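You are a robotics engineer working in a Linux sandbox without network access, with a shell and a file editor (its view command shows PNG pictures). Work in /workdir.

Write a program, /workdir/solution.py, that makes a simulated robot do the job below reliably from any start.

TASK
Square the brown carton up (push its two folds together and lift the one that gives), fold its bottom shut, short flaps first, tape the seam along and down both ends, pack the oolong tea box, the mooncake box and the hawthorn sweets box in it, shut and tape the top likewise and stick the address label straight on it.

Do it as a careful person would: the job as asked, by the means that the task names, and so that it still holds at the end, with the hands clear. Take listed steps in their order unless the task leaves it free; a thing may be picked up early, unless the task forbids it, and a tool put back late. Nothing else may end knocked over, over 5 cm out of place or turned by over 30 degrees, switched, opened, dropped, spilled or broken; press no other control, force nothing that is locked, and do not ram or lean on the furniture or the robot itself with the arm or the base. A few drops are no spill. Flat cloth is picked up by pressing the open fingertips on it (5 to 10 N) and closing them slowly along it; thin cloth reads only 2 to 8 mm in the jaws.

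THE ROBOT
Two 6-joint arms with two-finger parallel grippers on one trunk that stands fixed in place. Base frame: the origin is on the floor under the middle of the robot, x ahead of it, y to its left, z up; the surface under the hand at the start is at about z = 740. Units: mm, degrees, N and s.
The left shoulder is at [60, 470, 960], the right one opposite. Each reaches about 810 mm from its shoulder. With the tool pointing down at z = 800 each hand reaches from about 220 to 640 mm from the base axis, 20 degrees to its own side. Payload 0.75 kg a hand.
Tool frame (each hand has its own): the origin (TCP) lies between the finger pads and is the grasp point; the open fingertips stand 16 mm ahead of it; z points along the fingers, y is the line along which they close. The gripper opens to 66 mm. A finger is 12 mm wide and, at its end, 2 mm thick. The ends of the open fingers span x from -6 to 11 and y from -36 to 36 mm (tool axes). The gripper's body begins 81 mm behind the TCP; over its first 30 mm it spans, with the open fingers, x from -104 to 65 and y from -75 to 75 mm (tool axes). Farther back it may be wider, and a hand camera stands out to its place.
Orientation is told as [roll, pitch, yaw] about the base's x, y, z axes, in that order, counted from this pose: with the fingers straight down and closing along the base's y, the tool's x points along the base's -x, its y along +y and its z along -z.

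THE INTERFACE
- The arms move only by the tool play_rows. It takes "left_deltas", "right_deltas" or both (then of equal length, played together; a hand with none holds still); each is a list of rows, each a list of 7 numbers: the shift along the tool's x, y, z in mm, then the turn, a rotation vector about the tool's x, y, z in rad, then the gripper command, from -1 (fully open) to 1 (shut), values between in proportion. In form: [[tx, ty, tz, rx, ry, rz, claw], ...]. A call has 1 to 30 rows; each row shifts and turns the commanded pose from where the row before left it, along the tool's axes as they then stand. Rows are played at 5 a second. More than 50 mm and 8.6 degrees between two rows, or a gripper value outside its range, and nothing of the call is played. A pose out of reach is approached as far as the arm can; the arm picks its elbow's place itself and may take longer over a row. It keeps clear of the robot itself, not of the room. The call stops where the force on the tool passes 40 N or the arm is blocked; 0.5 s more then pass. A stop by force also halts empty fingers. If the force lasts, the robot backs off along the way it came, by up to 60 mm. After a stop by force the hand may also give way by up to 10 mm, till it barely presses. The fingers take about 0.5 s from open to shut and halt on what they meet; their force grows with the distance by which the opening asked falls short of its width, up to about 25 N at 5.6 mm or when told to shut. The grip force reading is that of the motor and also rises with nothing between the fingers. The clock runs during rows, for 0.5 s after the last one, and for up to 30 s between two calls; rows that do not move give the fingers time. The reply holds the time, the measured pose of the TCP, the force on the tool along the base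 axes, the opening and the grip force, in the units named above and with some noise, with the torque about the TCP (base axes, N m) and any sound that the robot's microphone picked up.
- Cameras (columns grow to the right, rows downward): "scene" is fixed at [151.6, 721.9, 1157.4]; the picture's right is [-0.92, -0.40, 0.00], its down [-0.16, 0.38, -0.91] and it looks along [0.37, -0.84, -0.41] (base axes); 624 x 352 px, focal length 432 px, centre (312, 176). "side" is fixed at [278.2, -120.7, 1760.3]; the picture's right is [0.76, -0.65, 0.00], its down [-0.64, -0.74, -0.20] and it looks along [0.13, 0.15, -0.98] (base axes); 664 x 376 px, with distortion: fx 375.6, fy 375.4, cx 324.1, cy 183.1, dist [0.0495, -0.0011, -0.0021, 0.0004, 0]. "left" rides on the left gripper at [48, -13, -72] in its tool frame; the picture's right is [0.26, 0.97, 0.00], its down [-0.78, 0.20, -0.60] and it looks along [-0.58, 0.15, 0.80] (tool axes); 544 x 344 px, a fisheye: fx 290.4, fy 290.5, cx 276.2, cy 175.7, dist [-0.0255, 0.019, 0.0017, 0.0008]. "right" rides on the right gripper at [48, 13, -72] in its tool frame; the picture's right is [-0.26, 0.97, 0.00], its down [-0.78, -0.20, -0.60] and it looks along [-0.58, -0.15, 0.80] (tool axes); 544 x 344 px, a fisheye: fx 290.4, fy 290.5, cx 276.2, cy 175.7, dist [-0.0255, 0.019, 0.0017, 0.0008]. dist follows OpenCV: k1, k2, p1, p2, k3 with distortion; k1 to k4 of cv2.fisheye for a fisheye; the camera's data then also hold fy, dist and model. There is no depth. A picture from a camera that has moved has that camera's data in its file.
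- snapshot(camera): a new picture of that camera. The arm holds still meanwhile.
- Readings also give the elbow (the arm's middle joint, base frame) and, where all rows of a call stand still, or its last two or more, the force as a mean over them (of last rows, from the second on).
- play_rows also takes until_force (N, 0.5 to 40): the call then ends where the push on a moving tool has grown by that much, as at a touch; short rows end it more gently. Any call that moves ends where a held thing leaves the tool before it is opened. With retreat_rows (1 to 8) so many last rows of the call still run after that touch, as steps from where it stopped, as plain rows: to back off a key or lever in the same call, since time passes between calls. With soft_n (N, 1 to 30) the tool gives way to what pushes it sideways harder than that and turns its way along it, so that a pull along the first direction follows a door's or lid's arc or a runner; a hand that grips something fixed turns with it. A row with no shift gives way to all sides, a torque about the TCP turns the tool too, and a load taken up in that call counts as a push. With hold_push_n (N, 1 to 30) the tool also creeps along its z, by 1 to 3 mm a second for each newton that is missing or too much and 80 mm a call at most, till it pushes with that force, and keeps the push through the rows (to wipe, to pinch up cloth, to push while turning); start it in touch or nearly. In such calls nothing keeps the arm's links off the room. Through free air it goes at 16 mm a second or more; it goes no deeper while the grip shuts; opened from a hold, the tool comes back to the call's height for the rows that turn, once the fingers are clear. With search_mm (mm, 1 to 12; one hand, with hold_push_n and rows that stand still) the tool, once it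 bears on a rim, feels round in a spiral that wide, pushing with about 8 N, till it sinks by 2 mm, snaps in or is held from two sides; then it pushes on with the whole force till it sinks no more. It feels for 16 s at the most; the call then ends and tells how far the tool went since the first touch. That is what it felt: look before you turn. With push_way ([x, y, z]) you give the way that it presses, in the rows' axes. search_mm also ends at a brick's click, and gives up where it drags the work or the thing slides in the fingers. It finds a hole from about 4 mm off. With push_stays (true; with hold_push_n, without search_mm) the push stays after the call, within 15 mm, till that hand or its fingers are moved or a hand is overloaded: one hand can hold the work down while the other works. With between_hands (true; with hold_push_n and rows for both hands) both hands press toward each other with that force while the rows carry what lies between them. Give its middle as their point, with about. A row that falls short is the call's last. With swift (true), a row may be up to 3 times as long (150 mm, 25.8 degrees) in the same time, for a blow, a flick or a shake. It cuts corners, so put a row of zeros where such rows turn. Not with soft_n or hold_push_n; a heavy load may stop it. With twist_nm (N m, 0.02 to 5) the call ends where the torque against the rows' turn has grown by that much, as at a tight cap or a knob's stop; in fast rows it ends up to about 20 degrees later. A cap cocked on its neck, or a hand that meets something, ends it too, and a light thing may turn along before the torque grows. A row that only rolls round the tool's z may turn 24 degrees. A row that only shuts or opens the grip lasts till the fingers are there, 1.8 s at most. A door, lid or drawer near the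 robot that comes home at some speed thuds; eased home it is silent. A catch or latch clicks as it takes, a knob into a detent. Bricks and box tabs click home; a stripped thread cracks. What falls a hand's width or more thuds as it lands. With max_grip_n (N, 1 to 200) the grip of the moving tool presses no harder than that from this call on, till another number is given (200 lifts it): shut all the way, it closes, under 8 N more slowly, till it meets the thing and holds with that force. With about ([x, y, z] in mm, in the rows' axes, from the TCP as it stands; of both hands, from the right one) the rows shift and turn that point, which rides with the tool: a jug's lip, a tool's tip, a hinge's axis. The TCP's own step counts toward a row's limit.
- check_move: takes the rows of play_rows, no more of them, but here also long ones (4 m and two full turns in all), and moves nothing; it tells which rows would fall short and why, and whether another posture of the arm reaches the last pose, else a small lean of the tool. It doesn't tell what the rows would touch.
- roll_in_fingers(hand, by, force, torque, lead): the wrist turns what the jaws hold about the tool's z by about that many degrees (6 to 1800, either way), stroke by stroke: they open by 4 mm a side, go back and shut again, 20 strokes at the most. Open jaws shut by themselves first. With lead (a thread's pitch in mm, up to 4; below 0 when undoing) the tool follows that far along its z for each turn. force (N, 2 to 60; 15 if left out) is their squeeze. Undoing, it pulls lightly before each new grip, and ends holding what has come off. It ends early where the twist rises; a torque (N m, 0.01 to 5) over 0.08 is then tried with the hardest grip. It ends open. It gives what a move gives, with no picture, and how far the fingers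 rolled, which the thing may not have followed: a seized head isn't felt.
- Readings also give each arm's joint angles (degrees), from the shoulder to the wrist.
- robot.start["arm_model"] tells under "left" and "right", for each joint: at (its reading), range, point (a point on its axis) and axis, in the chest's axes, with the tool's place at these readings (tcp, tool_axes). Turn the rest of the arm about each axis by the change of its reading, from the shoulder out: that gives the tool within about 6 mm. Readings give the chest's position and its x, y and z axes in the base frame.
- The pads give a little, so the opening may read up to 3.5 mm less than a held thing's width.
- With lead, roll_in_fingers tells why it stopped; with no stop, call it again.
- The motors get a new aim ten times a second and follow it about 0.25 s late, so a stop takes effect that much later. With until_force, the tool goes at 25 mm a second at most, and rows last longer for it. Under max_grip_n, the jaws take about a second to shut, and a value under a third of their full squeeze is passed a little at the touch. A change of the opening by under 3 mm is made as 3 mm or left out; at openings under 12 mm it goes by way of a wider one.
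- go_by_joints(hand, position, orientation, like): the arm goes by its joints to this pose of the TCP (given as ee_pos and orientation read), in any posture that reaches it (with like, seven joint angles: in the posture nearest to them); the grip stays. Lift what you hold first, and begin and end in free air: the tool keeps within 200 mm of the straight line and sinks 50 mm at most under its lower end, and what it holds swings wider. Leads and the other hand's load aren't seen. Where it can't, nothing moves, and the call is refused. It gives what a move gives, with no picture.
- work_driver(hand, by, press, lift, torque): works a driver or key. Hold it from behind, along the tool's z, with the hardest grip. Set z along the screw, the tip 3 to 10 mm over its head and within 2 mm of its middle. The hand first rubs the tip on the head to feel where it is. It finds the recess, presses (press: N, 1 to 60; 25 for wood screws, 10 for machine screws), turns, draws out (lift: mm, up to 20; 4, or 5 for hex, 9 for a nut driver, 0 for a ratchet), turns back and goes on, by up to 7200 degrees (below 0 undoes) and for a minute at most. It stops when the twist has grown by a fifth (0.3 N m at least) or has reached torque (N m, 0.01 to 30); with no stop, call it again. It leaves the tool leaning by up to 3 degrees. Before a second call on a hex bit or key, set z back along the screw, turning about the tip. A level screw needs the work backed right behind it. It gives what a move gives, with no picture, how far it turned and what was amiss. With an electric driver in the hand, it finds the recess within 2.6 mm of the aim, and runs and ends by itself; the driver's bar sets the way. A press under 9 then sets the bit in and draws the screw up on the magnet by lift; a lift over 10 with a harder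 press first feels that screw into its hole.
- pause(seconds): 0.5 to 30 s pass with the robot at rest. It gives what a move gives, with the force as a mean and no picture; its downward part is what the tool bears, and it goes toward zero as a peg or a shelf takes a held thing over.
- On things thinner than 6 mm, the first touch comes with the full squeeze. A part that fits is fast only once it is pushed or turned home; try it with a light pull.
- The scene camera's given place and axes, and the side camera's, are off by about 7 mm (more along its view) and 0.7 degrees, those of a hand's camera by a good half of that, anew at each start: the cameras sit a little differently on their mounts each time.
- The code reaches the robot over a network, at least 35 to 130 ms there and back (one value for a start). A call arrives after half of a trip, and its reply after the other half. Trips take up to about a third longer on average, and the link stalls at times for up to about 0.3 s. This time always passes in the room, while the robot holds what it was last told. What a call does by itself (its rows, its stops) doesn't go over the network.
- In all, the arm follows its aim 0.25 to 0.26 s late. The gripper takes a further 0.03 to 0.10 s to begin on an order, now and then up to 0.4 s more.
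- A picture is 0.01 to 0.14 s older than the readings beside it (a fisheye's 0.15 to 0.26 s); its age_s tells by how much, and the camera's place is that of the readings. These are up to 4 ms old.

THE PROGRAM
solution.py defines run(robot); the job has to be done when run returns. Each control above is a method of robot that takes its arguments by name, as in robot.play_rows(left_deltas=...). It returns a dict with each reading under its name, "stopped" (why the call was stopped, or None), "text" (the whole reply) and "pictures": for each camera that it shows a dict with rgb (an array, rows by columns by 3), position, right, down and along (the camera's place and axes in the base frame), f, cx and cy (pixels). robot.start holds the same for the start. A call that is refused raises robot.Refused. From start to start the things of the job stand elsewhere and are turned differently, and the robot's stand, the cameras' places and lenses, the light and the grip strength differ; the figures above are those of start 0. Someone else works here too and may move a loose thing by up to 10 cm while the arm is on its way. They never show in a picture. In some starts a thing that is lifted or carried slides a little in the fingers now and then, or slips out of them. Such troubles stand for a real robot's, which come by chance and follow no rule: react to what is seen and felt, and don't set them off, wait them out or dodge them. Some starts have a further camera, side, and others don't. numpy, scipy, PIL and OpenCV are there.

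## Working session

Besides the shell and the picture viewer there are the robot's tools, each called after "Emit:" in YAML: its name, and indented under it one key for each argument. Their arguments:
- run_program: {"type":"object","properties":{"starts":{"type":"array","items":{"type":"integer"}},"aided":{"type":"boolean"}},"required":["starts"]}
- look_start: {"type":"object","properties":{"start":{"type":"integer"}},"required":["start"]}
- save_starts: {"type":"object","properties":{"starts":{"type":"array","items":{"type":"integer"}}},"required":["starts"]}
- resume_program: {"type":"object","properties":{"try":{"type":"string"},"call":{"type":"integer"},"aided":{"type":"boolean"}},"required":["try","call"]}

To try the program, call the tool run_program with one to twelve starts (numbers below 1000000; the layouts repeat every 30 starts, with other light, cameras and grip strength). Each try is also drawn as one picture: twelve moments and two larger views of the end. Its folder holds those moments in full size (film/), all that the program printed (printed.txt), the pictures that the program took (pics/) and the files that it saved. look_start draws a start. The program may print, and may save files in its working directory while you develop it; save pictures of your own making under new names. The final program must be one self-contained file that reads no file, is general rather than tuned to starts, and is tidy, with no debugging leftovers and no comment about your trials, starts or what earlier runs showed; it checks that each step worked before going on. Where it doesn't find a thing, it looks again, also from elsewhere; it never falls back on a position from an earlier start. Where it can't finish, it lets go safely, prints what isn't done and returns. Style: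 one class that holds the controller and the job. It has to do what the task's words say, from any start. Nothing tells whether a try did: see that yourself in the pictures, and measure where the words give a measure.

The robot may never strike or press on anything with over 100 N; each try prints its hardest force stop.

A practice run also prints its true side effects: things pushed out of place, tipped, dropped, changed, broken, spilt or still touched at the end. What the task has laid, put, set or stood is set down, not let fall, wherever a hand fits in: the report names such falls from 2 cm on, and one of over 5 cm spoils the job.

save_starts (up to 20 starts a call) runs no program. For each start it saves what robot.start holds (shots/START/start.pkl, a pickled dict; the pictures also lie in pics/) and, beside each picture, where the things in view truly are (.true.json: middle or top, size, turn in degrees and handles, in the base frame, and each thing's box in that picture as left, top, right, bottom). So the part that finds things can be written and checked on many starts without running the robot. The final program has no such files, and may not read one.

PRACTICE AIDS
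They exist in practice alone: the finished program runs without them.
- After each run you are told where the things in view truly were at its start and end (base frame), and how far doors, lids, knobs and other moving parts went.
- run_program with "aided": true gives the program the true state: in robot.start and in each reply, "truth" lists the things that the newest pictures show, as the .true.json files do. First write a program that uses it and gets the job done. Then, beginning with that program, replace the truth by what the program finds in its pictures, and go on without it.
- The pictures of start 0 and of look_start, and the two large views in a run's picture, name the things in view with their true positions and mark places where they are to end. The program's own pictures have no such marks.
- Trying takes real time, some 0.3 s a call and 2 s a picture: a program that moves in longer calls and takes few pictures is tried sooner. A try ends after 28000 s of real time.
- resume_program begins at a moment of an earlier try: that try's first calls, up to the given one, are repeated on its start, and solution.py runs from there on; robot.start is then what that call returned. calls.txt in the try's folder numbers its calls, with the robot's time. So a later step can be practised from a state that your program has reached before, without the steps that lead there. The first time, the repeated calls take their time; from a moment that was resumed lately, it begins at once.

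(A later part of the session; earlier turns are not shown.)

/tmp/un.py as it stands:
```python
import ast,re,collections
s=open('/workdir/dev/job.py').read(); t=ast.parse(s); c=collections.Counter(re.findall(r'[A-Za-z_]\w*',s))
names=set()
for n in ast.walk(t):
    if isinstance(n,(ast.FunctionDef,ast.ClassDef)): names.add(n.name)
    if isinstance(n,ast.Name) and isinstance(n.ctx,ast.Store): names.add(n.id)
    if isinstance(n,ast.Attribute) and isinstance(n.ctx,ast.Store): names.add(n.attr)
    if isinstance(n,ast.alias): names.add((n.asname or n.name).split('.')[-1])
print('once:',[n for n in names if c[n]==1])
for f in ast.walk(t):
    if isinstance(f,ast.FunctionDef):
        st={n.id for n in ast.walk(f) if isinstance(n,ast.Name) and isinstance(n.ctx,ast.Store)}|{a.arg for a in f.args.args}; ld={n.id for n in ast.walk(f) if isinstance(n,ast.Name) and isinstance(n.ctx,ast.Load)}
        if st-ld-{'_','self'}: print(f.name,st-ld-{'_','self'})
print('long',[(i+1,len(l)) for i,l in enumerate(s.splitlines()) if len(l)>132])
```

View /workdir/v/a.png

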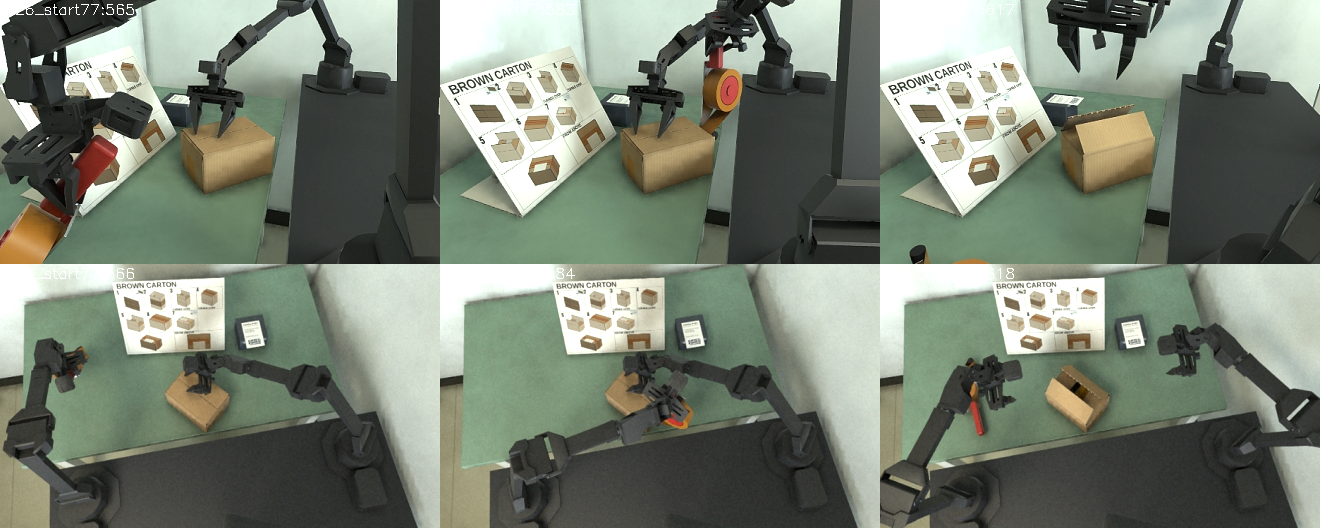

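```bash
cd /workdir; python3 /tmp/un.py; cp dev/job.py solution.py; python3 -c "import solution"
```

```text
once: ['__init__', 'run']
long []
```

Emit:
run_program:
  starts: [191,107,90,92,94,96,98,102,103,109,112,113]

```text
start 191: the program ran to its end; ended at 1724 s after 1130 calls; force stops 0; side effects: none; picture: runs/127_start191/film.png
truly, at the start (base frame, mm): brown carton middle [507.0, 212.0, 742.0], turned -103.0 degrees; oolong tea box middle [558.0, -117.0, 760.0], turned -166.0 degrees; brown carton inside top [464.0, 221.0, 813.0], turned -103.0 degrees; mooncake box middle [545.0, -281.0, 758.0], turned 122.0 degrees; hawthorn sweets box middle [368.0, -303.0, 756.0], turned 88.0 degrees; address label middle [650.0, -230.0, 815.0], turned -90.0 degrees; brown carton back bottom flap middle [392.0, 94.0, 751.0], turned to 0.0 degrees (shut 90.0, open 0.0); brown carton front bottom flap middle [423.0, 230.0, 742.0], turned to 0.0 degrees (shut 90.0, open 0.0); brown carton left bottom flap middle [433.0, 259.0, 748.0], turned to 0.0 degrees (shut 90.0, open 0.0); brown carton right bottom flap middle [390.0, 64.0, 744.0], turned to -0.0 degrees (shut 90.0, open 0.0); brown carton back wall middle [477.0, 75.0, 751.0], turned to 178.0 degrees (shut 90.0, open 0.0); brown carton left wall middle [514.0, 241.0, 748.0], turned to 2.0 degrees (shut 90.0, open 0.0); brown carton right wall middle [470.0, 45.0, 744.0], turned to 2.0 degrees (shut 90.0, open 0.0); brown carton back top flap middle [561.0, 56.0, 751.0], turned to 0.0 degrees (shut 90.0, open 0.0); brown carton left top flap middle [594.0, 223.0, 748.0], turned to 0.0 degrees (shut 90.0, open 0.0); brown carton front top flap middle [591.0, 193.0, 742.0],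 turned to 0.0 degrees (shut 90.0, open 0.0)
truly, at the end (base frame, mm): brown carton middle [330.0, 94.0, 792.0], turned 42.0 degrees; address label middle [650.0, -230.0, 815.0], turned -90.0 degrees; brown carton front top flap middle [353.0, 67.0, 843.0], turned to 90.3 degrees (shut 90.0, open 0.0); brown carton right top flap middle [426.0, 85.0, 839.0], turned to 90.0 degrees (shut 90.0, open 0.0); brown carton left top flap middle [328.0, -5.0, 839.0], turned to 90.0 degrees (shut 90.0, open 0.0); brown carton back top flap middle [401.0, 13.0, 843.0], turned to 90.3 degrees (shut 90.0, open 0.0); brown carton right wall middle [453.0, 108.0, 792.0], turned to 90.5 degrees (shut 90.0, open 0.0); brown carton left wall middle [301.0, -28.0, 792.0], turned to 90.5 degrees (shut 90.0, open 0.0); brown carton back wall middle [425.0, -14.0, 792.0], turned to 89.5 degrees (shut 90.0, open 0.0); red tape gun middle [549.0, 433.0, 769.0], turned 10.0 degrees
truly, parts that move: brown carton back bottom flap turns from 90 (shut) to 0 (open) degrees: 0 at the start, -7.6 to 90.4 on the way, 90 at the end; brown carton front bottom flap turns from 90 (shut) to 0 (open) degrees: 0 at the start, -4.9 to 90.4 on the way, 90 at the end; brown carton left bottom flap turns from 90 (shut) to 0 (open) degrees: 0 at the start, 0 to 142.4 on the way, 89.7 at the end; brown carton right bottom flap turns from 90 (shut) to 0 (open) degrees: -0 at the start, -0 to 143 on the way, 89.7 at the end; brown carton back wall turns from 90 (shut) to 0 (open) degrees: 178 at the start, 45 to 178 on the way, 89.5 at the end; brown carton left wall turns from 90 (shut) to 0 (open) degrees: 2 at the start, 2 to 135 on the way, 90.5 at the end; brown carton right wall turns from 90 (shut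) to 0 (open) degrees: 2 at the start, 2 to 135 on the way, 90.5 at the end; brown carton back top flap turns from 90 (shut) to 0 (open) degrees: 0 at the start, -120.3 to 90.4 on the way, 90.3 at the end
Trying to shut and tape the bottom: the long flaps do not lie flat
Trying to shut and tape the bottom: a long flap has stayed open
Trying to shut and tape the top: the left hand does not reach [641. 220. 927.]
While withdrawing: the left hand does not reach [ 640.  219. 1052.]
Trying to shut and tape the top: the left hand does not reach [649. 208. 950.]
While withdrawing: the left hand does not reach [ 643.  204. 1023.]
Trying to shut and tape the top: the left hand does not reach [640. 217. 926.]
Trying to shut and tape the top: the left hand does not reach [638. 216. 911.]
Trying to shut and tape the top: the left hand does not reach [639. 218. 911.]
Trying to shut and tape the top: the left hand does not reach [640. 219. 920.]
Not done: shut and tape the top, stick the label on, put the tape gun back

start 107: the program ran to its end; ended at 924 s after 550 calls; force stops 0; side effects: none; picture: runs/127_start107/film.png
truly, at the start (base frame, mm): brown carton middle [377.0, 174.0, 742.0], turned -102.0 degrees; oolong tea box middle [529.0, -394.0, 760.0], turned 57.0 degrees; brown carton inside top [333.0, 183.0, 813.0], turned -102.0 degrees; mooncake box middle [490.0, -171.0, 758.0], turned 86.0 degrees; hawthorn sweets box middle [365.0, -168.0, 756.0], turned 128.0 degrees; address label middle [575.0, -221.0, 815.0], turned -90.0 degrees; brown carton right top flap middle [422.0, -10.0, 744.0], turned to -0.0 degrees (shut 90.0, open 0.0); label feeder middle [601.0, -221.0, 777.0], turned -90.0 degrees; brown carton right wall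 middle [342.0, 7.0, 744.0], turned to 2.0 degrees (shut 90.0, open 0.0); brown carton back top flap middle [432.0, 19.0, 751.0], turned to 0.0 degrees (shut 90.0, open 0.0); brown carton back bottom flap middle [263.0, 54.0, 751.0], turned to 0.0 degrees (shut 90.0, open 0.0); brown carton back wall middle [348.0, 37.0, 751.0], turned to 178.0 degrees (shut 90.0, open 0.0); brown carton right bottom flap middle [261.0, 24.0, 744.0], turned to -0.0 degrees (shut 90.0, open 0.0); brown carton front bottom flap middle [292.0, 191.0, 742.0], turned to 0.0 degrees (shut 90.0, open 0.0); brown carton left bottom flap middle [302.0, 220.0, 748.0], turned to 0.0 degrees (shut 90.0, open 0.0); brown carton left wall middle [383.0, 203.0, 748.0], turned to 2.0 degrees (shut 90.0, open 0.0)
truly, at the end (base frame, mm): brown carton middle [293.0, 99.0, 792.0], turned 46.0 degrees; address label middle [356.0, 40.0, 845.0], turned -46.0 degrees; brown carton right top flap middle [392.0, 97.0, 839.0], turned to 90.0 degrees (shut 90.0, open 0.0); brown carton front top flap middle [319.0, 74.0, 843.0], turned to 90.3 degrees (shut 90.0, open 0.0); brown carton right wall middle [417.0, 123.0, 792.0], turned to 89.0 degrees (shut 90.0, open 0.0); brown carton back top flap middle [372.0, 25.0, 843.0], turned to 90.3 degrees (shut 90.0, open 0.0); brown carton left top flap middle [299.0, 3.0, 839.0], turned to 90.0 degrees (shut 90.0, open 0.0); brown carton left wall middle [275.0, -23.0, 792.0], turned to 89.0 degrees (shut 90.0, open 0.0); brown carton back wall middle [398.0, 0.0, 792.0], turned to 91.0 degrees (shut 90.0, open 0.0); label feeder middle [601.0, -221.0, 777.0], turned -90.0 degrees; red tape gun middle [430.0, 485.0, 769.0], turned 6.0 degrees
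truly, parts that move: brown carton right top flap turns from 90 (shut) to 0 (open) degrees: -0 at the start, -0 to 136.8 on the way, 90 at the end; brown carton right wall turns from 90 (shut) to 0 (open) degrees: 2 at the start, 2 to 135 on the way, 89 at the end; brown carton back top flap turns from 90 (shut) to 0 (open) degrees: 0 at the start, -118.5 to 90.3 on the way, 90.3 at the end; brown carton back bottom flap turns from 90 (shut) to 0 (open) degrees: 0 at the start, -7.2 to 90.5 on the way, 90 at the end; brown carton back wall turns from 90 (shut) to 0 (open) degrees: 178 at the start, 45 to 178 on the way, 91 at the end; brown carton right bottom flap turns from 90 (shut) to 0 (open) degrees: -0 at the start, -0 to 142.8 on the way, 89.7 at the end; brown carton front bottom flap turns from 90 (shut) to 0 (open) degrees: 0 at the start, -0.2 to 90.6 on the way, 90 at the end; brown carton left bottom flap turns from 90 (shut) to 0 (open) degrees: 0 at the start, 0 to 141.8 on the way, 89.7 at the end
The job is done.

start 90: the program ran to its end; ended at 1151 s after 705 calls; force stops 0; side effects: none; picture: runs/127_start90/film.png
truly, at the start (base frame, mm): brown carton middle [424.0, 168.0, 742.0], turned -27.0 degrees; oolong tea box middle [332.0, -155.0, 760.0], turned 70.0 degrees; brown carton inside top [404.0, 128.0, 813.0], turned -27.0 degrees; mooncake box middle [454.0, -150.0, 758.0], turned 154.0 degrees; hawthorn sweets box middle [347.0, -350.0, 756.0], turned 99.0 degrees; address label middle [518.0, -365.0, 815.0], turned -120.0 degrees; brown carton left bottom flap middle [360.0, 107.0, 748.0], turned to 0.0 degrees (shut 90.0, open 0.0); brown carton front bottom flap middle [385.0, 91.0, 742.0],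 turned to 0.0 degrees (shut 90.0, open 0.0); brown carton left wall middle [397.0, 181.0, 748.0], turned to 2.0 degrees (shut 90.0, open 0.0); brown carton back bottom flap middle [510.0, 28.0, 751.0], turned to 0.0 degrees (shut 90.0, open 0.0); label feeder middle [541.0, -378.0, 777.0], turned -120.0 degrees; brown carton left top flap middle [433.0, 255.0, 748.0], turned to 0.0 degrees (shut 90.0, open 0.0); brown carton back wall middle [549.0, 105.0, 751.0], turned to 178.0 degrees (shut 90.0, open 0.0); brown carton front top flap middle [462.0, 245.0, 742.0], turned to 0.0 degrees (shut 90.0, open 0.0); brown carton back top flap middle [587.0, 183.0, 751.0], turned to 0.0 degrees (shut 90.0, open 0.0); brown carton right top flap middle [612.0, 166.0, 744.0], turned to -0.0 degrees (shut 90.0, open 0.0)
truly, at the end (base frame, mm): brown carton middle [293.0, 99.0, 792.0], turned 48.0 degrees; address label middle [355.0, 45.0, 845.0], turned -45.0 degrees; brown carton right top flap middle [392.0, 100.0, 839.0], turned to 90.0 degrees (shut 90.0, open 0.0); brown carton front top flap middle [320.0, 75.0, 843.0], turned to 90.3 degrees (shut 90.0, open 0.0); brown carton right wall middle [416.0, 127.0, 792.0], turned to 88.8 degrees (shut 90.0, open 0.0); brown carton back top flap middle [375.0, 29.0, 843.0], turned to 90.3 degrees (shut 90.0, open 0.0); brown carton left top flap middle [302.0, 3.0, 839.0], turned to 90.0 degrees (shut 90.0, open 0.0); brown carton left wall middle [279.0, -24.0, 792.0], turned to 88.8 degrees (shut 90.0, open 0.0); brown carton back wall middle [401.0, 5.0, 792.0], turned to 91.2 degrees (shut 90.0, open 0.0); label feeder middle [541.0, -378.0, 777.0], turned -120.0 degrees; red tape gun middle [564.0, 387.0, 769.0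], turned -22.0 degrees
truly, parts that move: brown carton left bottom flap turns from 90 (shut) to 0 (open) degrees: 0 at the start, 0 to 143.8 on the way, 89.7 at the end; brown carton front bottom flap turns from 90 (shut) to 0 (open) degrees: 0 at the start, -0.9 to 90.4 on the way, 90 at the end; brown carton left wall turns from 90 (shut) to 0 (open) degrees: 2 at the start, 2 to 135 on the way, 88.8 at the end; brown carton back bottom flap turns from 90 (shut) to 0 (open) degrees: 0 at the start, -7.2 to 90.4 on the way, 90 at the end; brown carton left top flap turns from 90 (shut) to 0 (open) degrees: 0 at the start, -1.2 to 141.4 on the way, 90 at the end; brown carton back wall turns from 90 (shut) to 0 (open) degrees: 178 at the start, 45 to 178 on the way, 91.2 at the end; brown carton front top flap turns from 90 (shut) to 0 (open) degrees: 0 at the start, -110.5 to 90.4 on the way, 90.3 at the end; brown carton back top flap turns from 90 (shut) to 0 (open) degrees: 0 at the start, -116.5 to 90.4 on the way, 90.3 at the end
The job is done.

start 92: the program ran to its end; ended at 1000 s after 610 calls; force stops 0; side effects: none; picture: runs/127_start92/film.png
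truly, at the start (base frame, mm): brown carton middle [408.0, 167.0, 742.0], turned -87.0 degrees; oolong tea box middle [307.0, -172.0, 760.0], turned 124.0 degrees; brown carton inside top [363.0, 165.0, 813.0], turned -87.0 degrees; mooncake box middle [438.0, -179.0, 758.0], turned -65.0 degrees; hawthorn sweets box middle [479.0, -358.0, 756.0], turned -35.0 degrees; address label middle [597.0, -187.0, 815.0], turned -121.0 degrees; brown carton back bottom flap middle [329.0, 23.0, 751.0], turned to 0.0 degrees (shut 90.0, open 0.0); brown carton front bottom flap middle [322.0, 162.0, 742.0], turned to 0.0 degrees (shut 90.0, open 0.0); brown carton left bottom flap middle [324.0, 193.0, 748.0], turned to 0.0 degrees (shut 90.0, open 0.0); brown carton back wall middle [416.0, 27.0, 751.0], turned to 178.0 degrees (shut 90.0, open 0.0); brown carton right bottom flap middle [335.0, -7.0, 744.0], turned to -0.0 degrees (shut 90.0, open 0.0); brown carton left wall middle [406.0, 197.0, 748.0], turned to 2.0 degrees (shut 90.0, open 0.0); brown carton back top flap middle [502.0, 32.0, 751.0], turned to 0.0 degrees (shut 90.0, open 0.0); brown carton left top flap middle [488.0, 202.0, 748.0], turned to 0.0 degrees (shut 90.0, open 0.0); brown carton front top flap middle [494.0, 172.0, 742.0], turned to 0.0 degrees (shut 90.0, open 0.0); label feeder middle [620.0, -200.0, 777.0], turned -121.0 degrees
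truly, at the end (base frame, mm): brown carton middle [287.0, 97.0, 792.0], turned 49.0 degrees; address label middle [354.0, 44.0, 846.0], turned -42.0 degrees; brown carton right top flap middle [387.0, 100.0, 839.0], turned to 90.0 degrees (shut 90.0, open 0.0); brown carton front top flap middle [314.0, 74.0, 843.0], turned to 90.3 degrees (shut 90.0, open 0.0); brown carton right wall middle [410.0, 128.0, 792.0], turned to 88.8 degrees (shut 90.0, open 0.0); brown carton back top flap middle [371.0, 28.0, 843.0], turned to 90.3 degrees (shut 90.0, open 0.0); brown carton left top flap middle [299.0, 1.0, 839.0], turned to 90.0 degrees (shut 90.0, open 0.0); brown carton left wall middle [276.0, -26.0, 792.0], turned to 88.8 degrees (shut 90.0, open 0.0); brown carton back wall middle [398.0, 5.0, 792.0], turned to 91.2 degrees (shut 90.0, open 0.0); red tape gun middle [471.0, 448.0, 769.0], turned 4.0 degrees; label feeder middle [620.0, -200.0, 777.0], turned -121.0 degrees
truly, parts that move: brown carton back bottom flap turns from 90 (shut) to 0 (open) degrees: 0 at the start, -9.6 to 90.4 on the way, 90 at the end; brown carton front bottom flap turns from 90 (shut) to 0 (open) degrees: 0 at the start, -0.4 to 90.5 on the way, 90 at the end; brown carton left bottom flap turns from 90 (shut) to 0 (open) degrees: 0 at the start, 0 to 143 on the way, 89.7 at the end; brown carton back wall turns from 90 (shut) to 0 (open) degrees: 178 at the start, 45 to 178 on the way, 91.2 at the end; brown carton right bottom flap turns from 90 (shut) to 0 (open) degrees: -0 at the start, -0 to 142.5 on the way, 89.7 at the end; brown carton left wall turns from 90 (shut) to 0 (open) degrees: 2 at the start, 2 to 135 on the way, 88.8 at the end; brown carton back top flap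 turns from 90 (shut) to 0 (open) degrees: 0 at the start, -114.6 to 90.4 on the way, 90.3 at the end; brown carton left top flap turns from 90 (shut) to 0 (open) degrees: 0 at the start, -1.1 to 141.4 on the way, 90 at the end
Trying to pack the hawthorn sweets box: the hawthorn sweets box is not in the hand
The job is done.

start 94: the program ran to its end; ended at 1005 s after 615 calls; force stops 0; side effects: none; picture: runs/127_start94/film.png
truly, at the start (base frame, mm): brown carton middle [424.0, 128.0, 742.0], turned -111.0 degrees; oolong tea box middle [517.0, -423.0, 760.0], turned -174.0 degrees; brown carton inside top [382.0, 144.0, 813.0], turned -111.0 degrees; mooncake box middle [345.0, -193.0, 758.0], turned 24.0 degrees; hawthorn sweets box middle [247.0, -393.0, 756.0], turned 169.0 degrees; address label middle [523.0, -270.0, 815.0], turned -83.0 degrees; brown carton back bottom flap middle [294.0, 28.0, 751.0], turned to 0.0 degrees (shut 90.0, open 0.0); brown carton back wall middle [374.0, -2.0, 751.0], turned to 178.0 degrees (shut 90.0, open 0.0); brown carton right bottom flap middle [287.0, -1.0, 744.0], turned to -0.0 degrees (shut 90.0, open 0.0); brown carton right wall middle [364.0, -31.0, 744.0], turned to 2.0 degrees (shut 90.0, open 0.0); brown carton front bottom flap middle [343.0, 159.0, 742.0], turned to 0.0 degrees (shut 90.0, open 0.0); brown carton left bottom flap middle [358.0, 186.0, 748.0], turned to 0.0 degrees (shut 90.0, open 0.0); brown carton left wall middle [435.0, 156.0, 748.0], turned to 2.0 degrees (shut 90.0, open 0.0); brown carton back top flap middle [455.0, -33.0, 751.0], turned to 0.0 degrees (shut 90.0, open 0.0); brown carton right top flap middle [441.0, -60.0, 744.0], turned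 to -0.0 degrees (shut 90.0, open 0.0); brown carton front top flap middle [505.0, 98.0, 742.0], turned to 0.0 degrees (shut 90.0, open 0.0)
truly, at the end (base frame, mm): brown carton middle [282.0, 104.0, 792.0], turned 46.0 degrees; address label middle [341.0, 48.0, 845.0], turned -44.0 degrees; brown carton right top flap middle [381.0, 102.0, 839.0], turned to 89.7 degrees (shut 90.0, open 0.0); brown carton front top flap middle [307.0, 80.0, 843.0], turned to 89.6 degrees (shut 90.0, open 0.0); brown carton right wall middle [405.0, 128.0, 792.0], turned to 88.9 degrees (shut 90.0, open 0.0); brown carton back top flap middle [361.0, 31.0, 843.0], turned to 89.9 degrees (shut 90.0, open 0.0); brown carton left top flap middle [288.0, 8.0, 839.0], turned to 89.7 degrees (shut 90.0, open 0.0); brown carton left wall middle [263.0, -18.0, 792.0], turned to 88.9 degrees (shut 90.0, open 0.0); brown carton back wall middle [387.0, 6.0, 792.0], turned to 91.1 degrees (shut 90.0, open 0.0); label feeder middle [549.0, -267.0, 777.0], turned -83.0 degrees; red tape gun middle [440.0, 421.0, 769.0], turned 14.0 degrees
truly, parts that move: brown carton back bottom flap turns from 90 (shut) to 0 (open) degrees: 0 at the start, -10.1 to 90.5 on the way, 90 at the end; brown carton back wall turns from 90 (shut) to 0 (open) degrees: 178 at the start, 45 to 178 on the way, 91.1 at the end; brown carton right bottom flap turns from 90 (shut) to 0 (open) degrees: -0 at the start, -0 to 143.1 on the way, 89.7 at the end; brown carton right wall turns from 90 (shut) to 0 (open) degrees: 2 at the start, 2 to 135 on the way, 88.9 at the end; brown carton front bottom flap turns from 90 (shut) to 0 (open) degrees: 0 at the start, -0.1 to 90.5 on the way, 90 at the end; brown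 carton left bottom flap turns from 90 (shut) to 0 (open) degrees: 0 at the start, 0 to 142.5 on the way, 89.7 at the end; brown carton left wall turns from 90 (shut) to 0 (open) degrees: 2 at the start, 2 to 135 on the way, 88.9 at the end; brown carton back top flap turns from 90 (shut) to 0 (open) degrees: 0 at the start, -119.5 to 90.4 on the way, 89.9 at the end
Trying to pack the oolong tea box: the oolong tea box is not in the hand
The job is done.

start 96: the program ran to its end; ended at 1006 s after 583 calls; force stops 0; side effects: none; picture: runs/127_start96/film.png
truly, at the start (base frame, mm): brown carton middle [392.0, 182.0, 742.0], turned -18.0 degrees; oolong tea box middle [314.0, -410.0, 760.0], turned -59.0 degrees; brown carton inside top [379.0, 140.0, 813.0], turned -18.0 degrees; mooncake box middle [369.0, -169.0, 758.0], turned -71.0 degrees; hawthorn sweets box middle [444.0, -395.0, 756.0], turned 177.0 degrees; address label middle [575.0, -143.0, 815.0], turned -100.0 degrees; brown carton left bottom flap middle [338.0, 113.0, 748.0], turned to 0.0 degrees (shut 90.0, open 0.0); brown carton front bottom flap middle [366.0, 100.0, 742.0], turned to 0.0 degrees (shut 90.0, open 0.0); brown carton left wall middle [364.0, 191.0, 748.0], turned to 2.0 degrees (shut 90.0, open 0.0); brown carton back bottom flap middle [499.0, 57.0, 751.0], turned to 0.0 degrees (shut 90.0, open 0.0); brown carton left top flap middle [389.0, 270.0, 748.0], turned to 0.0 degrees (shut 90.0, open 0.0); brown carton front top flap middle [419.0, 264.0, 742.0], turned to 0.0 degrees (shut 90.0, open 0.0); brown carton back wall middle [525.0, 139.0, 751.0], turned to 178.0 degrees (shut 90.0, open 0.0); brown carton back top flap middle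 [552.0, 221.0, 751.0], turned to 0.0 degrees (shut 90.0, open 0.0); brown carton right top flap middle [579.0, 208.0, 744.0], turned to -0.0 degrees (shut 90.0, open 0.0); label feeder middle [600.0, -147.0, 777.0], turned -100.0 degrees
truly, at the end (base frame, mm): brown carton middle [291.0, 98.0, 792.0], turned 47.0 degrees; address label middle [356.0, 43.0, 846.0], turned -45.0 degrees; brown carton right top flap middle [391.0, 98.0, 839.0], turned to 90.0 degrees (shut 90.0, open 0.0); brown carton front top flap middle [317.0, 74.0, 843.0], turned to 90.3 degrees (shut 90.0, open 0.0); brown carton right wall middle [414.0, 125.0, 792.0], turned to 88.5 degrees (shut 90.0, open 0.0); brown carton back top flap middle [373.0, 27.0, 843.0], turned to 90.3 degrees (shut 90.0, open 0.0); brown carton left top flap middle [299.0, 2.0, 839.0], turned to 90.0 degrees (shut 90.0, open 0.0); brown carton left wall middle [276.0, -24.0, 792.0], turned to 88.5 degrees (shut 90.0, open 0.0); brown carton back wall middle [399.0, 3.0, 792.0], turned to 91.5 degrees (shut 90.0, open 0.0); red tape gun middle [481.0, 470.0, 769.0], turned -11.0 degrees; label feeder middle [600.0, -147.0, 777.0], turned -100.0 degrees
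truly, parts that move: brown carton left bottom flap turns from 90 (shut) to 0 (open) degrees: 0 at the start, 0 to 142.9 on the way, 89.7 at the end; brown carton front bottom flap turns from 90 (shut) to 0 (open) degrees: 0 at the start, -0.2 to 90.4 on the way, 90 at the end; brown carton left wall turns from 90 (shut) to 0 (open) degrees: 2 at the start, 2 to 135 on the way, 88.5 at the end; brown carton back bottom flap turns from 90 (shut) to 0 (open) degrees: 0 at the start, -12.4 to 90.4 on the way, 90 at the end; brown carton left top flap turns from 90 (shut) to 0 (open) degrees: 0 at the start, 0 to 141.5 on the way, 90 at the end; brown carton front top flap turns from 90 (shut) to 0 (open) degrees: 0 at the start, -108.4 to 90.4 on the way, 90.3 at the end; brown carton back wall turns from 90 (shut) to 0 (open) degrees: 178 at the start, 45 to 178 on the way, 91.5 at the end; brown carton back top flap turns from 90 (shut) to 0 (open) degrees: 0 at the start, -119.6 to 90.4 on the way, 90.3 at the end
The job is done.

start 98: the program ran to its end; ended at 947 s after 566 calls; force stops 0; side effects: none; picture: runs/127_start98/film.png
truly, at the start (base frame, mm): brown carton middle [397.0, 158.0, 742.0], turned -92.0 degrees; oolong tea box middle [365.0, -222.0, 760.0], turned 90.0 degrees; brown carton inside top [353.0, 160.0, 813.0], turned -92.0 degrees; mooncake box middle [467.0, -236.0, 758.0], turned -120.0 degrees; hawthorn sweets box middle [328.0, -450.0, 756.0], turned 85.0 degrees; address label middle [592.0, -298.0, 815.0], turned -103.0 degrees; brown carton front bottom flap middle [311.0, 161.0, 742.0], turned to 0.0 degrees (shut 90.0, open 0.0); brown carton left bottom flap middle [316.0, 191.0, 748.0],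 turned to 0.0 degrees (shut 90.0, open 0.0); brown carton back bottom flap middle [305.0, 22.0, 751.0], turned to 0.0 degrees (shut 90.0, open 0.0); brown carton left wall middle [398.0, 188.0, 748.0], turned to 2.0 degrees (shut 90.0, open 0.0); brown carton back wall middle [391.0, 18.0, 751.0], turned to 178.0 degrees (shut 90.0, open 0.0); brown carton right bottom flap middle [307.0, -9.0, 744.0], turned to -0.0 degrees (shut 90.0, open 0.0); brown carton right wall middle [390.0, -12.0, 744.0], turned to 2.0 degrees (shut 90.0, open 0.0); brown carton left top flap middle [481.0, 184.0, 748.0], turned to 0.0 degrees (shut 90.0, open 0.0); brown carton front top flap middle [483.0, 154.0, 742.0], turned to 0.0 degrees (shut 90.0, open 0.0); brown carton back top flap middle [477.0, 14.0, 751.0], turned to 0.0 degrees (shut 90.0, open 0.0)
truly, at the end (base frame, mm): brown carton middle [287.0, 101.0, 792.0], turned 45.0 degrees; address label middle [349.0, 39.0, 846.0], turned -48.0 degrees; brown carton right top flap middle [386.0, 97.0, 839.0], turned to 89.7 degrees (shut 90.0, open 0.0); brown carton front top flap middle [312.0, 76.0, 843.0], turned to 89.8 degrees (shut 90.0, open 0.0); brown carton right wall middle [411.0, 123.0, 792.0], turned to 88.9 degrees (shut 90.0, open 0.0); brown carton back top flap middle [365.0, 26.0, 843.0], turned to 89.9 degrees (shut 90.0, open 0.0); brown carton left top flap middle [292.0, 4.0, 839.0], turned to 89.7 degrees (shut 90.0, open 0.0); brown carton left wall middle [267.0, -21.0, 792.0], turned to 88.9 degrees (shut 90.0, open 0.0); red tape gun middle [446.0, 401.0, 769.0], turned 10.0 degrees; brown carton back wall middle [390.0, 1.0, 792.0], turned to 91.1 degrees (shut 90.0, open 0.0); label feeder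 middle [617.0, -303.0, 777.0], turned -103.0 degrees
truly, parts that move: brown carton front bottom flap turns from 90 (shut) to 0 (open) degrees: 0 at the start, -0.6 to 90.5 on the way, 90 at the end; brown carton left bottom flap turns from 90 (shut) to 0 (open) degrees: 0 at the start, 0 to 142.9 on the way, 89.7 at the end; brown carton back bottom flap turns from 90 (shut) to 0 (open) degrees: 0 at the start, -9.7 to 90.4 on the way, 90 at the end; brown carton left wall turns from 90 (shut) to 0 (open) degrees: 2 at the start, 2 to 135 on the way, 88.9 at the end; brown carton back wall turns from 90 (shut) to 0 (open) degrees: 178 at the start, 45 to 178 on the way, 91.1 at the end; brown carton right bottom flap turns from 90 (shut) to 0 (open) degrees: -0 at the start, -0 to 143.4 on the way, 89.7 at the end; brown carton right wall turns from 90 (shut) to 0 (open) degrees: 2 at the start, 2 to 135 on the way, 88.9 at the end; brown carton left top flap turns from 90 (shut) to 0 (open) degrees: 0 at the start, -1.4 to 141.3 on the way, 89.7 at the end
The job is done.

start 102: the program ran to its end; ended at 968 s after 608 calls; force stops 0; side effects: none; picture: runs/127_start102/film.png
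truly, at the start (base frame, mm): brown carton middle [429.0, 83.0, 742.0], turned -132.0 degrees; oolong tea box middle [506.0, -463.0, 760.0], turned 163.0 degrees; brown carton inside top [396.0, 113.0, 813.0], turned -132.0 degrees; mooncake box middle [410.0, -255.0, 758.0], turned -68.0 degrees; hawthorn sweets box middle [294.0, -324.0, 756.0], turned -78.0 degrees; address label middle [517.0, -317.0, 815.0], turned -88.0 degrees; brown carton front bottom flap middle [365.0, 140.0, 742.0], turned to 0.0 degrees (shut 90.0, open 0.0); brown carton left bottom flap middle [388.0, 160.0, 748.0], turned to 0.0 degrees (shut 90.0, open 0.0); brown carton back bottom flap middle [271.0, 36.0, 751.0], turned to 0.0 degrees (shut 90.0, open 0.0); brown carton left wall middle [449.0, 105.0, 748.0], turned to 2.0 degrees (shut 90.0, open 0.0); brown carton back wall middle [336.0, -21.0, 751.0], turned to 178.0 degrees (shut 90.0, open 0.0); brown carton right bottom flap middle [254.0, 11.0, 744.0], turned to -0.0 degrees (shut 90.0, open 0.0); brown carton right wall middle [315.0, -44.0, 744.0], turned to 2.0 degrees (shut 90.0, open 0.0); brown carton left top flap middle [510.0, 50.0, 748.0], turned to 0.0 degrees (shut 90.0, open 0.0); brown carton front top flap middle [493.0, 25.0, 742.0], turned to 0.0 degrees (shut 90.0, open 0.0); brown carton back top flap middle [400.0, -79.0, 751.0], turned to 0.0 degrees (shut 90.0, open 0.0)
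truly, at the end (base frame, mm): brown carton middle [292.0, 98.0, 792.0], turned 44.0 degrees; address label middle [350.0, 36.0, 846.0], turned -46.0 degrees; brown carton right top flap middle [391.0, 93.0, 839.0], turned to 90.1 degrees (shut 90.0, open 0.0); brown carton front top flap middle [317.0, 73.0, 843.0], turned to 90.3 degrees (shut 90.0, open 0.0); brown carton right wall middle [416.0, 118.0, 792.0], turned to 89.0 degrees (shut 90.0, open 0.0); brown carton back top flap middle [369.0, 22.0, 843.0], turned to 90.4 degrees (shut 90.0, open 0.0); brown carton left top flap middle [295.0, 2.0, 839.0], turned to 90.1 degrees (shut 90.0, open 0.0); red tape gun middle [454.0, 321.0, 769.0], turned -2.0 degrees; brown carton left wall middle [270.0, -24.0, 792.0], turned to 89.0 degrees (shut 90.0, open 0.0); label feeder middle [543.0, -316.0, 777.0], turned -88.0 degrees; brown carton front bottom flap middle [317.0, 73.0, 742.0], turned to 90.0 degrees (shut 90.0, open 0.0); brown carton back wall middle [394.0, -3.0, 792.0], turned to 91.0 degrees (shut 90.0, open 0.0)
truly, parts that move: brown carton front bottom flap turns from 90 (shut) to 0 (open) degrees: 0 at the start, -1.2 to 90.5 on the way, 90 at the end; brown carton left bottom flap turns from 90 (shut) to 0 (open) degrees: 0 at the start, 0 to 142.8 on the way, 89.7 at the end; brown carton back bottom flap turns from 90 (shut) to 0 (open) degrees: 0 at the start, -10.4 to 90.4 on the way, 90 at the end; brown carton left wall turns from 90 (shut) to 0 (open) degrees: 2 at the start, 2 to 135 on the way, 89 at the end; brown carton back wall turns from 90 (shut) to 0 (open) degrees: 178 at the start, 45 to 178 on the way, 91 at the end; brown carton right bottom flap turns from 90 (shut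) to 0 (open) degrees: -0 at the start, -0 to 143.4 on the way, 89.7 at the end; brown carton right wall turns from 90 (shut) to 0 (open) degrees: 2 at the start, 2 to 135 on the way, 89 at the end; brown carton left top flap turns from 90 (shut) to 0 (open) degrees: 0 at the start, -2.9 to 141.3 on the way, 90.1 at the end
Trying to pack the oolong tea box: the oolong tea box is not in the hand
The job is done.

start 103: the program ran to its end; ended at 1103 s after 659 calls; force stops 0; side effects: none; picture: runs/127_start103/film.png
truly, at the start (base frame, mm): brown carton middle [415.0, 170.0, 742.0], turned -90.0 degrees; oolong tea box middle [303.0, -147.0, 760.0], turned -143.0 degrees; brown carton inside top [370.0, 170.0, 813.0], turned -90.0 degrees; mooncake box middle [432.0, -288.0, 758.0], turned 20.0 degrees; hawthorn sweets box middle [292.0, -296.0, 756.0], turned 145.0 degrees; address label middle [550.0, -230.0, 815.0], turned -90.0 degrees; brown carton left bottom flap middle [333.0, 200.0, 748.0], turned to 0.0 degrees (shut 90.0, open 0.0); brown carton front bottom flap middle [329.0, 170.0, 742.0], turned to 0.0 degrees (shut 90.0, open 0.0); brown carton right bottom flap middle [333.0, 0.0, 744.0], turned to -0.0 degrees (shut 90.0, open 0.0); brown carton back bottom flap middle [329.0, 30.0, 751.0], turned to 0.0 degrees (shut 90.0, open 0.0); brown carton left wall middle [415.0, 200.0, 748.0], turned to 2.0 degrees (shut 90.0, open 0.0); brown carton back wall middle [415.0, 30.0, 751.0], turned to 178.0 degrees (shut 90.0, open 0.0); brown carton left top flap middle [497.0, 200.0, 748.0], turned to 0.0 degrees (shut 90.0, open 0.0); brown carton front top flap middle [501.0, 170.0, 742.0], turned to 0.0 degrees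 (shut 90.0, open 0.0); brown carton back top flap middle [501.0, 30.0, 751.0], turned to 0.0 degrees (shut 90.0, open 0.0); label feeder middle [576.0, -230.0, 777.0], turned -90.0 degrees
truly, at the end (base frame, mm): brown carton middle [283.0, 90.0, 792.0], turned 46.0 degrees; address label middle [345.0, 29.0, 845.0], turned -44.0 degrees; brown carton right top flap middle [382.0, 88.0, 839.0], turned to 90.0 degrees (shut 90.0, open 0.0); brown carton front top flap middle [309.0, 65.0, 843.0], turned to 90.3 degrees (shut 90.0, open 0.0); brown carton right wall middle [407.0, 114.0, 792.0], turned to 89.1 degrees (shut 90.0, open 0.0); brown carton back top flap middle [362.0, 16.0, 843.0], turned to 90.4 degrees (shut 90.0, open 0.0); brown carton left top flap middle [289.0, -7.0, 839.0], turned to 90.0 degrees (shut 90.0, open 0.0); brown carton left wall middle [265.0, -33.0, 792.0], turned to 89.1 degrees (shut 90.0, open 0.0); brown carton front bottom flap middle [309.0, 65.0, 742.0], turned to 90.0 degrees (shut 90.0, open 0.0); brown carton back wall middle [388.0, -9.0, 792.0], turned to 90.9 degrees (shut 90.0, open 0.0); red tape gun middle [449.0, 428.0, 769.0], turned 13.0 degrees; label feeder middle [576.0, -230.0, 777.0], turned -90.0 degrees
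truly, parts that move: brown carton left bottom flap turns from 90 (shut) to 0 (open) degrees: 0 at the start, 0 to 142.1 on the way, 89.7 at the end; brown carton front bottom flap turns from 90 (shut) to 0 (open) degrees: 0 at the start, -0.1 to 90.5 on the way, 90 at the end; brown carton right bottom flap turns from 90 (shut) to 0 (open) degrees: -0 at the start, -0 to 143.2 on the way, 89.7 at the end; brown carton back bottom flap turns from 90 (shut) to 0 (open) degrees: 0 at the start, -7.1 to 90.4 on the way, 90 at the end; brown carton left wall turns from 90 (shut) to 0 (open) degrees: 2 at the start, 2 to 135 on the way, 89.1 at the end; brown carton back wall turns from 90 (shut) to 0 (open) degrees: 178 at the start, 45 to 178 on the way, 90.9 at the end; brown carton left top flap turns from 90 (shut) to 0 (open) degrees: 0 at the start, 0 to 141.4 on the way, 90 at the end; brown carton front top flap turns from 90 (shut) to 0 (open) degrees: 0 at the start, -109.9 to 90.5 on the way, 90.3 at the end
The job is done.

start 109: the program ran to its end; ended at 940 s after 567 calls; force stops 0; side effects: none; picture: runs/127_start109/film.png
truly, at the start (base frame, mm): brown carton middle [363.0, 140.0, 742.0], turned -3.0 degrees; oolong tea box middle [326.0, -96.0, 760.0], turned 169.0 degrees; brown carton inside top [361.0, 95.0, 813.0], turned -3.0 degrees; mooncake box middle [450.0, -135.0, 758.0], turned -87.0 degrees; hawthorn sweets box middle [429.0, -260.0, 756.0], turned -167.0 degrees; address label middle [629.0, -196.0, 815.0], turned -111.0 degrees; brown carton left wall middle [333.0, 141.0, 748.0], turned to 2.0 degrees (shut 90.0, open 0.0); brown carton left bottom flap middle [329.0, 59.0, 748.0], turned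 to 0.0 degrees (shut 90.0, open 0.0); brown carton front bottom flap middle [359.0, 54.0, 742.0], turned to 0.0 degrees (shut 90.0, open 0.0); brown carton left top flap middle [337.0, 224.0, 748.0], turned to 0.0 degrees (shut 90.0, open 0.0); brown carton front top flap middle [367.0, 226.0, 742.0], turned to 0.0 degrees (shut 90.0, open 0.0); brown carton back wall middle [503.0, 133.0, 751.0], turned to 178.0 degrees (shut 90.0, open 0.0); brown carton back bottom flap middle [498.0, 47.0, 751.0], turned to 0.0 degrees (shut 90.0, open 0.0); brown carton back top flap middle [507.0, 219.0, 751.0], turned to 0.0 degrees (shut 90.0, open 0.0); brown carton right top flap middle [537.0, 214.0, 744.0], turned to -0.0 degrees (shut 90.0, open 0.0); red tape gun middle [465.0, 389.0, 769.0], turned 13.0 degrees
truly, at the end (base frame, mm): brown carton middle [285.0, 94.0, 792.0], turned 46.0 degrees; address label middle [348.0, 32.0, 845.0], turned -47.0 degrees; brown carton right top flap middle [384.0, 92.0, 839.0], turned to 90.0 degrees (shut 90.0, open 0.0); brown carton front top flap middle [311.0, 69.0, 843.0], turned to 90.3 degrees (shut 90.0, open 0.0); brown carton right wall middle [408.0, 118.0, 792.0], turned to 89.2 degrees (shut 90.0, open 0.0); brown carton back top flap middle [364.0, 20.0, 843.0], turned to 90.4 degrees (shut 90.0, open 0.0); brown carton left top flap middle [291.0, -3.0, 839.0], turned to 90.0 degrees (shut 90.0, open 0.0); brown carton left wall middle [267.0, -29.0, 792.0], turned to 89.2 degrees (shut 90.0, open 0.0); brown carton back wall middle [390.0, -5.0, 792.0], turned to 90.8 degrees (shut 90.0, open 0.0); red tape gun middle [466.0, 389.0, 769.0], turned 14.0 degrees; label feeder middle [653.0, -205.0, 777.0],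 turned -111.0 degrees
truly, parts that move: brown carton left wall turns from 90 (shut) to 0 (open) degrees: 2 at the start, 2 to 135 on the way, 89.2 at the end; brown carton left bottom flap turns from 90 (shut) to 0 (open) degrees: 0 at the start, 0 to 142.8 on the way, 89.7 at the end; brown carton front bottom flap turns from 90 (shut) to 0 (open) degrees: 0 at the start, -1.3 to 90.5 on the way, 90 at the end; brown carton left top flap turns from 90 (shut) to 0 (open) degrees: 0 at the start, 0 to 141.2 on the way, 90 at the end; brown carton front top flap turns from 90 (shut) to 0 (open) degrees: 0 at the start, -108.2 to 90.4 on the way, 90.3 at the end; brown carton back wall turns from 90 (shut) to 0 (open) degrees: 178 at the start, 45 to 178 on the way, 90.8 at the end; brown carton back bottom flap turns from 90 (shut) to 0 (open) degrees: 0 at the start, -8.5 to 90.4 on the way, 90 at the end; brown carton back top flap turns from 90 (shut) to 0 (open) degrees: 0 at the start, -118.4 to 90.4 on the way, 90.4 at the end
The job is done.

start 112: the program ran to its end; ended at 1384 s after 874 calls; force stops 0; side effects: none; picture: runs/127_start112/film.png
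truly, at the start (base frame, mm): brown carton middle [451.0, 111.0, 742.0], turned -78.0 degrees; oolong tea box middle [377.0, -229.0, 760.0], turned -12.0 degrees; brown carton inside top [407.0, 102.0, 813.0], turned -78.0 degrees; mooncake box middle [465.0, -383.0, 758.0], turned -125.0 degrees; hawthorn sweets box middle [314.0, -371.0, 756.0], turned -27.0 degrees; address label middle [616.0, -223.0, 815.0], turned -67.0 degrees; brown carton left bottom flap middle [364.0, 124.0, 748.0], turned to 0.0 degrees (shut 90.0, open 0.0); brown carton front bottom flap middle [366.0, 94.0, 742.0], turned to 0.0 degrees (shut 90.0, open 0.0); brown carton back bottom flap middle [394.0, -43.0, 751.0], turned to 0.0 degrees (shut 90.0, open 0.0); brown carton left wall middle [445.0, 141.0, 748.0], turned to 2.0 degrees (shut 90.0, open 0.0); brown carton right bottom flap middle [404.0, -72.0, 744.0], turned to -0.0 degrees (shut 90.0, open 0.0); brown carton back wall middle [479.0, -26.0, 751.0], turned to 178.0 degrees (shut 90.0, open 0.0); brown carton right wall middle [485.0, -55.0, 744.0], turned to 2.0 degrees (shut 90.0, open 0.0); label feeder middle [640.0, -213.0, 777.0], turned -67.0 degrees; brown carton left top flap middle [526.0, 157.0, 748.0], turned to 0.0 degrees (shut 90.0, open 0.0); brown carton front top flap middle [536.0, 129.0, 742.0], turned to 0.0 degrees (shut 90.0, open 0.0)
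truly, at the end (base frame, mm): brown carton middle [329.0, -40.0, 792.0], turned 48.0 degrees; oolong tea box middle [410.0, -60.0, 767.0], turned -42.0 degrees; mooncake box middle [353.0, -120.0, 765.0], turned -42.0 degrees; hawthorn sweets box middle [384.0, -91.0, 801.0], turned -41.0 degrees; address label middle [616.0, -223.0, 815.0], turned -67.0 degrees; brown carton left top flap middle [338.0, -137.0, 841.0], turned to 86.7 degrees (shut 90.0, open 0.0); brown carton back top flap middle [419.0, -119.0, 870.0], turned to 41.4 degrees (shut 90.0, open 0.0); brown carton front top flap middle [348.0, -57.0, 868.0], turned to 46.3 degrees (shut 90.0, open 0.0); brown carton left wall middle [315.0, -164.0, 792.0], turned to 89.6 degrees (shut 90.0, open 0.0); brown carton back wall middle [436.0, -135.0, 792.0], turned to 90.4 degrees (shut 90.0, open 0.0); brown carton right top flap middle [427.0, -38.0, 842.0], turned to 86.2 degrees (shut 90.0, open 0.0); brown carton right wall middle [450.0, -12.0, 792.0], turned to 89.6 degrees (shut 90.0, open 0.0); red tape gun middle [513.0, 420.0, 769.0], turned 21.0 degrees; label feeder middle [640.0, -213.0, 777.0], turned -67.0 degrees
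truly, parts that move: brown carton left bottom flap turns from 90 (shut) to 0 (open) degrees: 0 at the start, 0 to 142.8 on the way, 89.7 at the end; brown carton front bottom flap turns from 90 (shut) to 0 (open) degrees: 0 at the start, -0.3 to 90.6 on the way, 90 at the end; brown carton back bottom flap turns from 90 (shut) to 0 (open) degrees: 0 at the start, -6.8 to 90.6 on the way, 90 at the end; brown carton left wall turns from 90 (shut) to 0 (open) degrees: 2 at the start, 2 to 135 on the way, 89.6 at the end; brown carton right bottom flap turns from 90 (shut) to 0 (open) degrees: -0 at the start, -0.1 to 142.5 on the way, 89.7 at the end; brown carton back wall turns from 90 (shut) to 0 (open) degrees: 178 at the start, 45 to 178 on the way, 90.4 at the end; brown carton right wall turns from 90 (shut) to 0 (open) degrees: 2 at the start, 2 to 135 on the way, 89.6 at the end; brown carton left top flap turns from 90 (shut) to 0 (open) degrees: 0 at the start, -1.1 to 141.1 on the way, 86.7 at the end
Trying to shut and tape the top: the roller has left the carton
Trying to shut and tape the top: the left hand does not reach [ 242. -162. 1062.]
Trying to shut and tape the top: the left hand does not reach [ 231. -166. 1073.]
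Trying to shut and tape the top: the left hand does not reach [ 231. -166. 1073.]
Trying to shut and tape the top: the left hand does not reach [ 231. -166. 1073.]
Trying to shut and tape the top: the left hand does not reach [ 231. -167. 1073.]
Not done: shut and tape the top, stick the label on, put the tape gun back

start 113: the program ran to its end; ended at 1245 s after 751 calls; force stops 0; side effects: pc gun is still touched; picture: runs/127_start113/film.png
truly, at the start (base frame, mm): oolong tea box middle [325.0, -342.0, 760.0], turned 35.0 degrees; brown carton inside top [361.0, 123.0, 813.0], turned -59.0 degrees; mooncake box middle [379.0, -170.0, 758.0], turned -103.0 degrees; hawthorn sweets box middle [575.0, -333.0, 756.0], turned -173.0 degrees; address label middle [545.0, -210.0, 815.0], turned -80.0 degrees; brown carton left bottom flap middle [314.0, 129.0, 748.0], turned to 0.0 degrees (shut 90.0, open 0.0); brown carton front bottom flap middle [326.0, 102.0, 742.0], turned to 0.0 degrees (shut 90.0, open 0.0); brown carton left wall middle [384.0, 171.0, 748.0], turned to 2.0 degrees (shut 90.0, open 0.0); brown carton back bottom flap middle [397.0, -19.0, 751.0], turned to 0.0 degrees (shut 90.0, open 0.0); brown carton back wall middle [471.0, 25.0, 751.0], turned to 178.0 degrees (shut 90.0, open 0.0); label feeder middle [570.0, -205.0, 777.0], turned -80.0 degrees; brown carton left top flap middle [455.0, 213.0, 748.0], turned to 0.0 degrees (shut 90.0, open 0.0); brown carton front top flap middle [474.0, 190.0, 742.0], turned to 0.0 degrees (shut 90.0, open 0.0); brown carton back top flap middle [545.0, 69.0, 751.0], turned to 0.0 degrees (shut 90.0, open 0.0); red tape gun middle [472.0, 449.0, 769.0], turned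 -7.0 degrees
truly, at the end (base frame, mm): brown carton middle [294.0, 101.0, 792.0], turned 45.0 degrees; oolong tea box middle [373.0, 80.0, 767.0], turned 140.0 degrees; mooncake box middle [313.0, 21.0, 765.0], turned -45.0 degrees; hawthorn sweets box middle [350.0, 42.0, 801.0], turned 135.0 degrees; address label middle [545.0, -210.0, 815.0], turned -80.0 degrees; brown carton front top flap middle [312.0, 83.0, 868.0], turned to 46.3 degrees (shut 90.0, open 0.0); brown carton right top flap middle [392.0, 96.0, 841.0], turned to 86.4 degrees (shut 90.0, open 0.0); brown carton back top flap middle [379.0, 16.0, 870.0], turned to 42.0 degrees (shut 90.0, open 0.0); brown carton right wall middle [417.0, 121.0, 792.0], turned to 89.5 degrees (shut 90.0, open 0.0); brown carton left top flap middle [297.0, 4.0, 841.0], turned to 86.8 degrees (shut 90.0, open 0.0); red tape gun middle [268.0, 454.0, 801.0], turned 51.0 degrees; brown carton left wall middle [272.0, -21.0, 792.0], turned to 89.5 degrees (shut 90.0, open 0.0); brown carton back wall middle [395.0, -1.0, 792.0], turned to 90.5 degrees (shut 90.0, open 0.0); label feeder middle [570.0, -205.0, 777.0], turned -80.0 degrees
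truly, parts that move: brown carton left bottom flap turns from 90 (shut) to 0 (open) degrees: 0 at the start, 0 to 142.5 on the way, 89.7 at the end; brown carton front bottom flap turns from 90 (shut) to 0 (open) degrees: 0 at the start, -0.5 to 90.5 on the way, 90 at the end; brown carton left wall turns from 90 (shut) to 0 (open) degrees: 2 at the start, 2 to 135 on the way, 89.5 at the end; brown carton back bottom flap turns from 90 (shut) to 0 (open) degrees: 0 at the start, -8.5 to 90.4 on the way, 90 at the end; brown carton back wall turns from 90 (shut) to 0 (open) degrees: 178 at the start, 45 to 178 on the way, 90.5 at the end; brown carton left top flap turns from 90 (shut) to 0 (open) degrees: 0 at the start, -1 to 141.3 on the way, 86.8 at the end; brown carton front top flap turns from 90 (shut) to 0 (open) degrees: 0 at the start, -108.7 to 90.5 on the way, 46.3 at the end; brown carton back top flap turns from 90 (shut) to 0 (open) degrees: 0 at the start, -119.5 to 90.5 on the way, 42 at the end
Trying to shut and tape the top: the arm was stopped (stopped in row 12 (left hand): the held thing left the tool; the commanded pose is now the measured one)
Trying to shut and tape the top: the arm was stopped (stopped in row 29 (left hand): the held thing left the tool; the commanded pose is now the measured one)
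Trying to shut and tape the top: the gun is not to be seen
Trying to shut and tape the top: the gun is not to be seen
Trying to shut and tape the top: the gun is not to be seen
Trying to shut and tape the top: the gun is not to be seen
Not done: shut and tape the top, stick the label on, put the tape gun back
```

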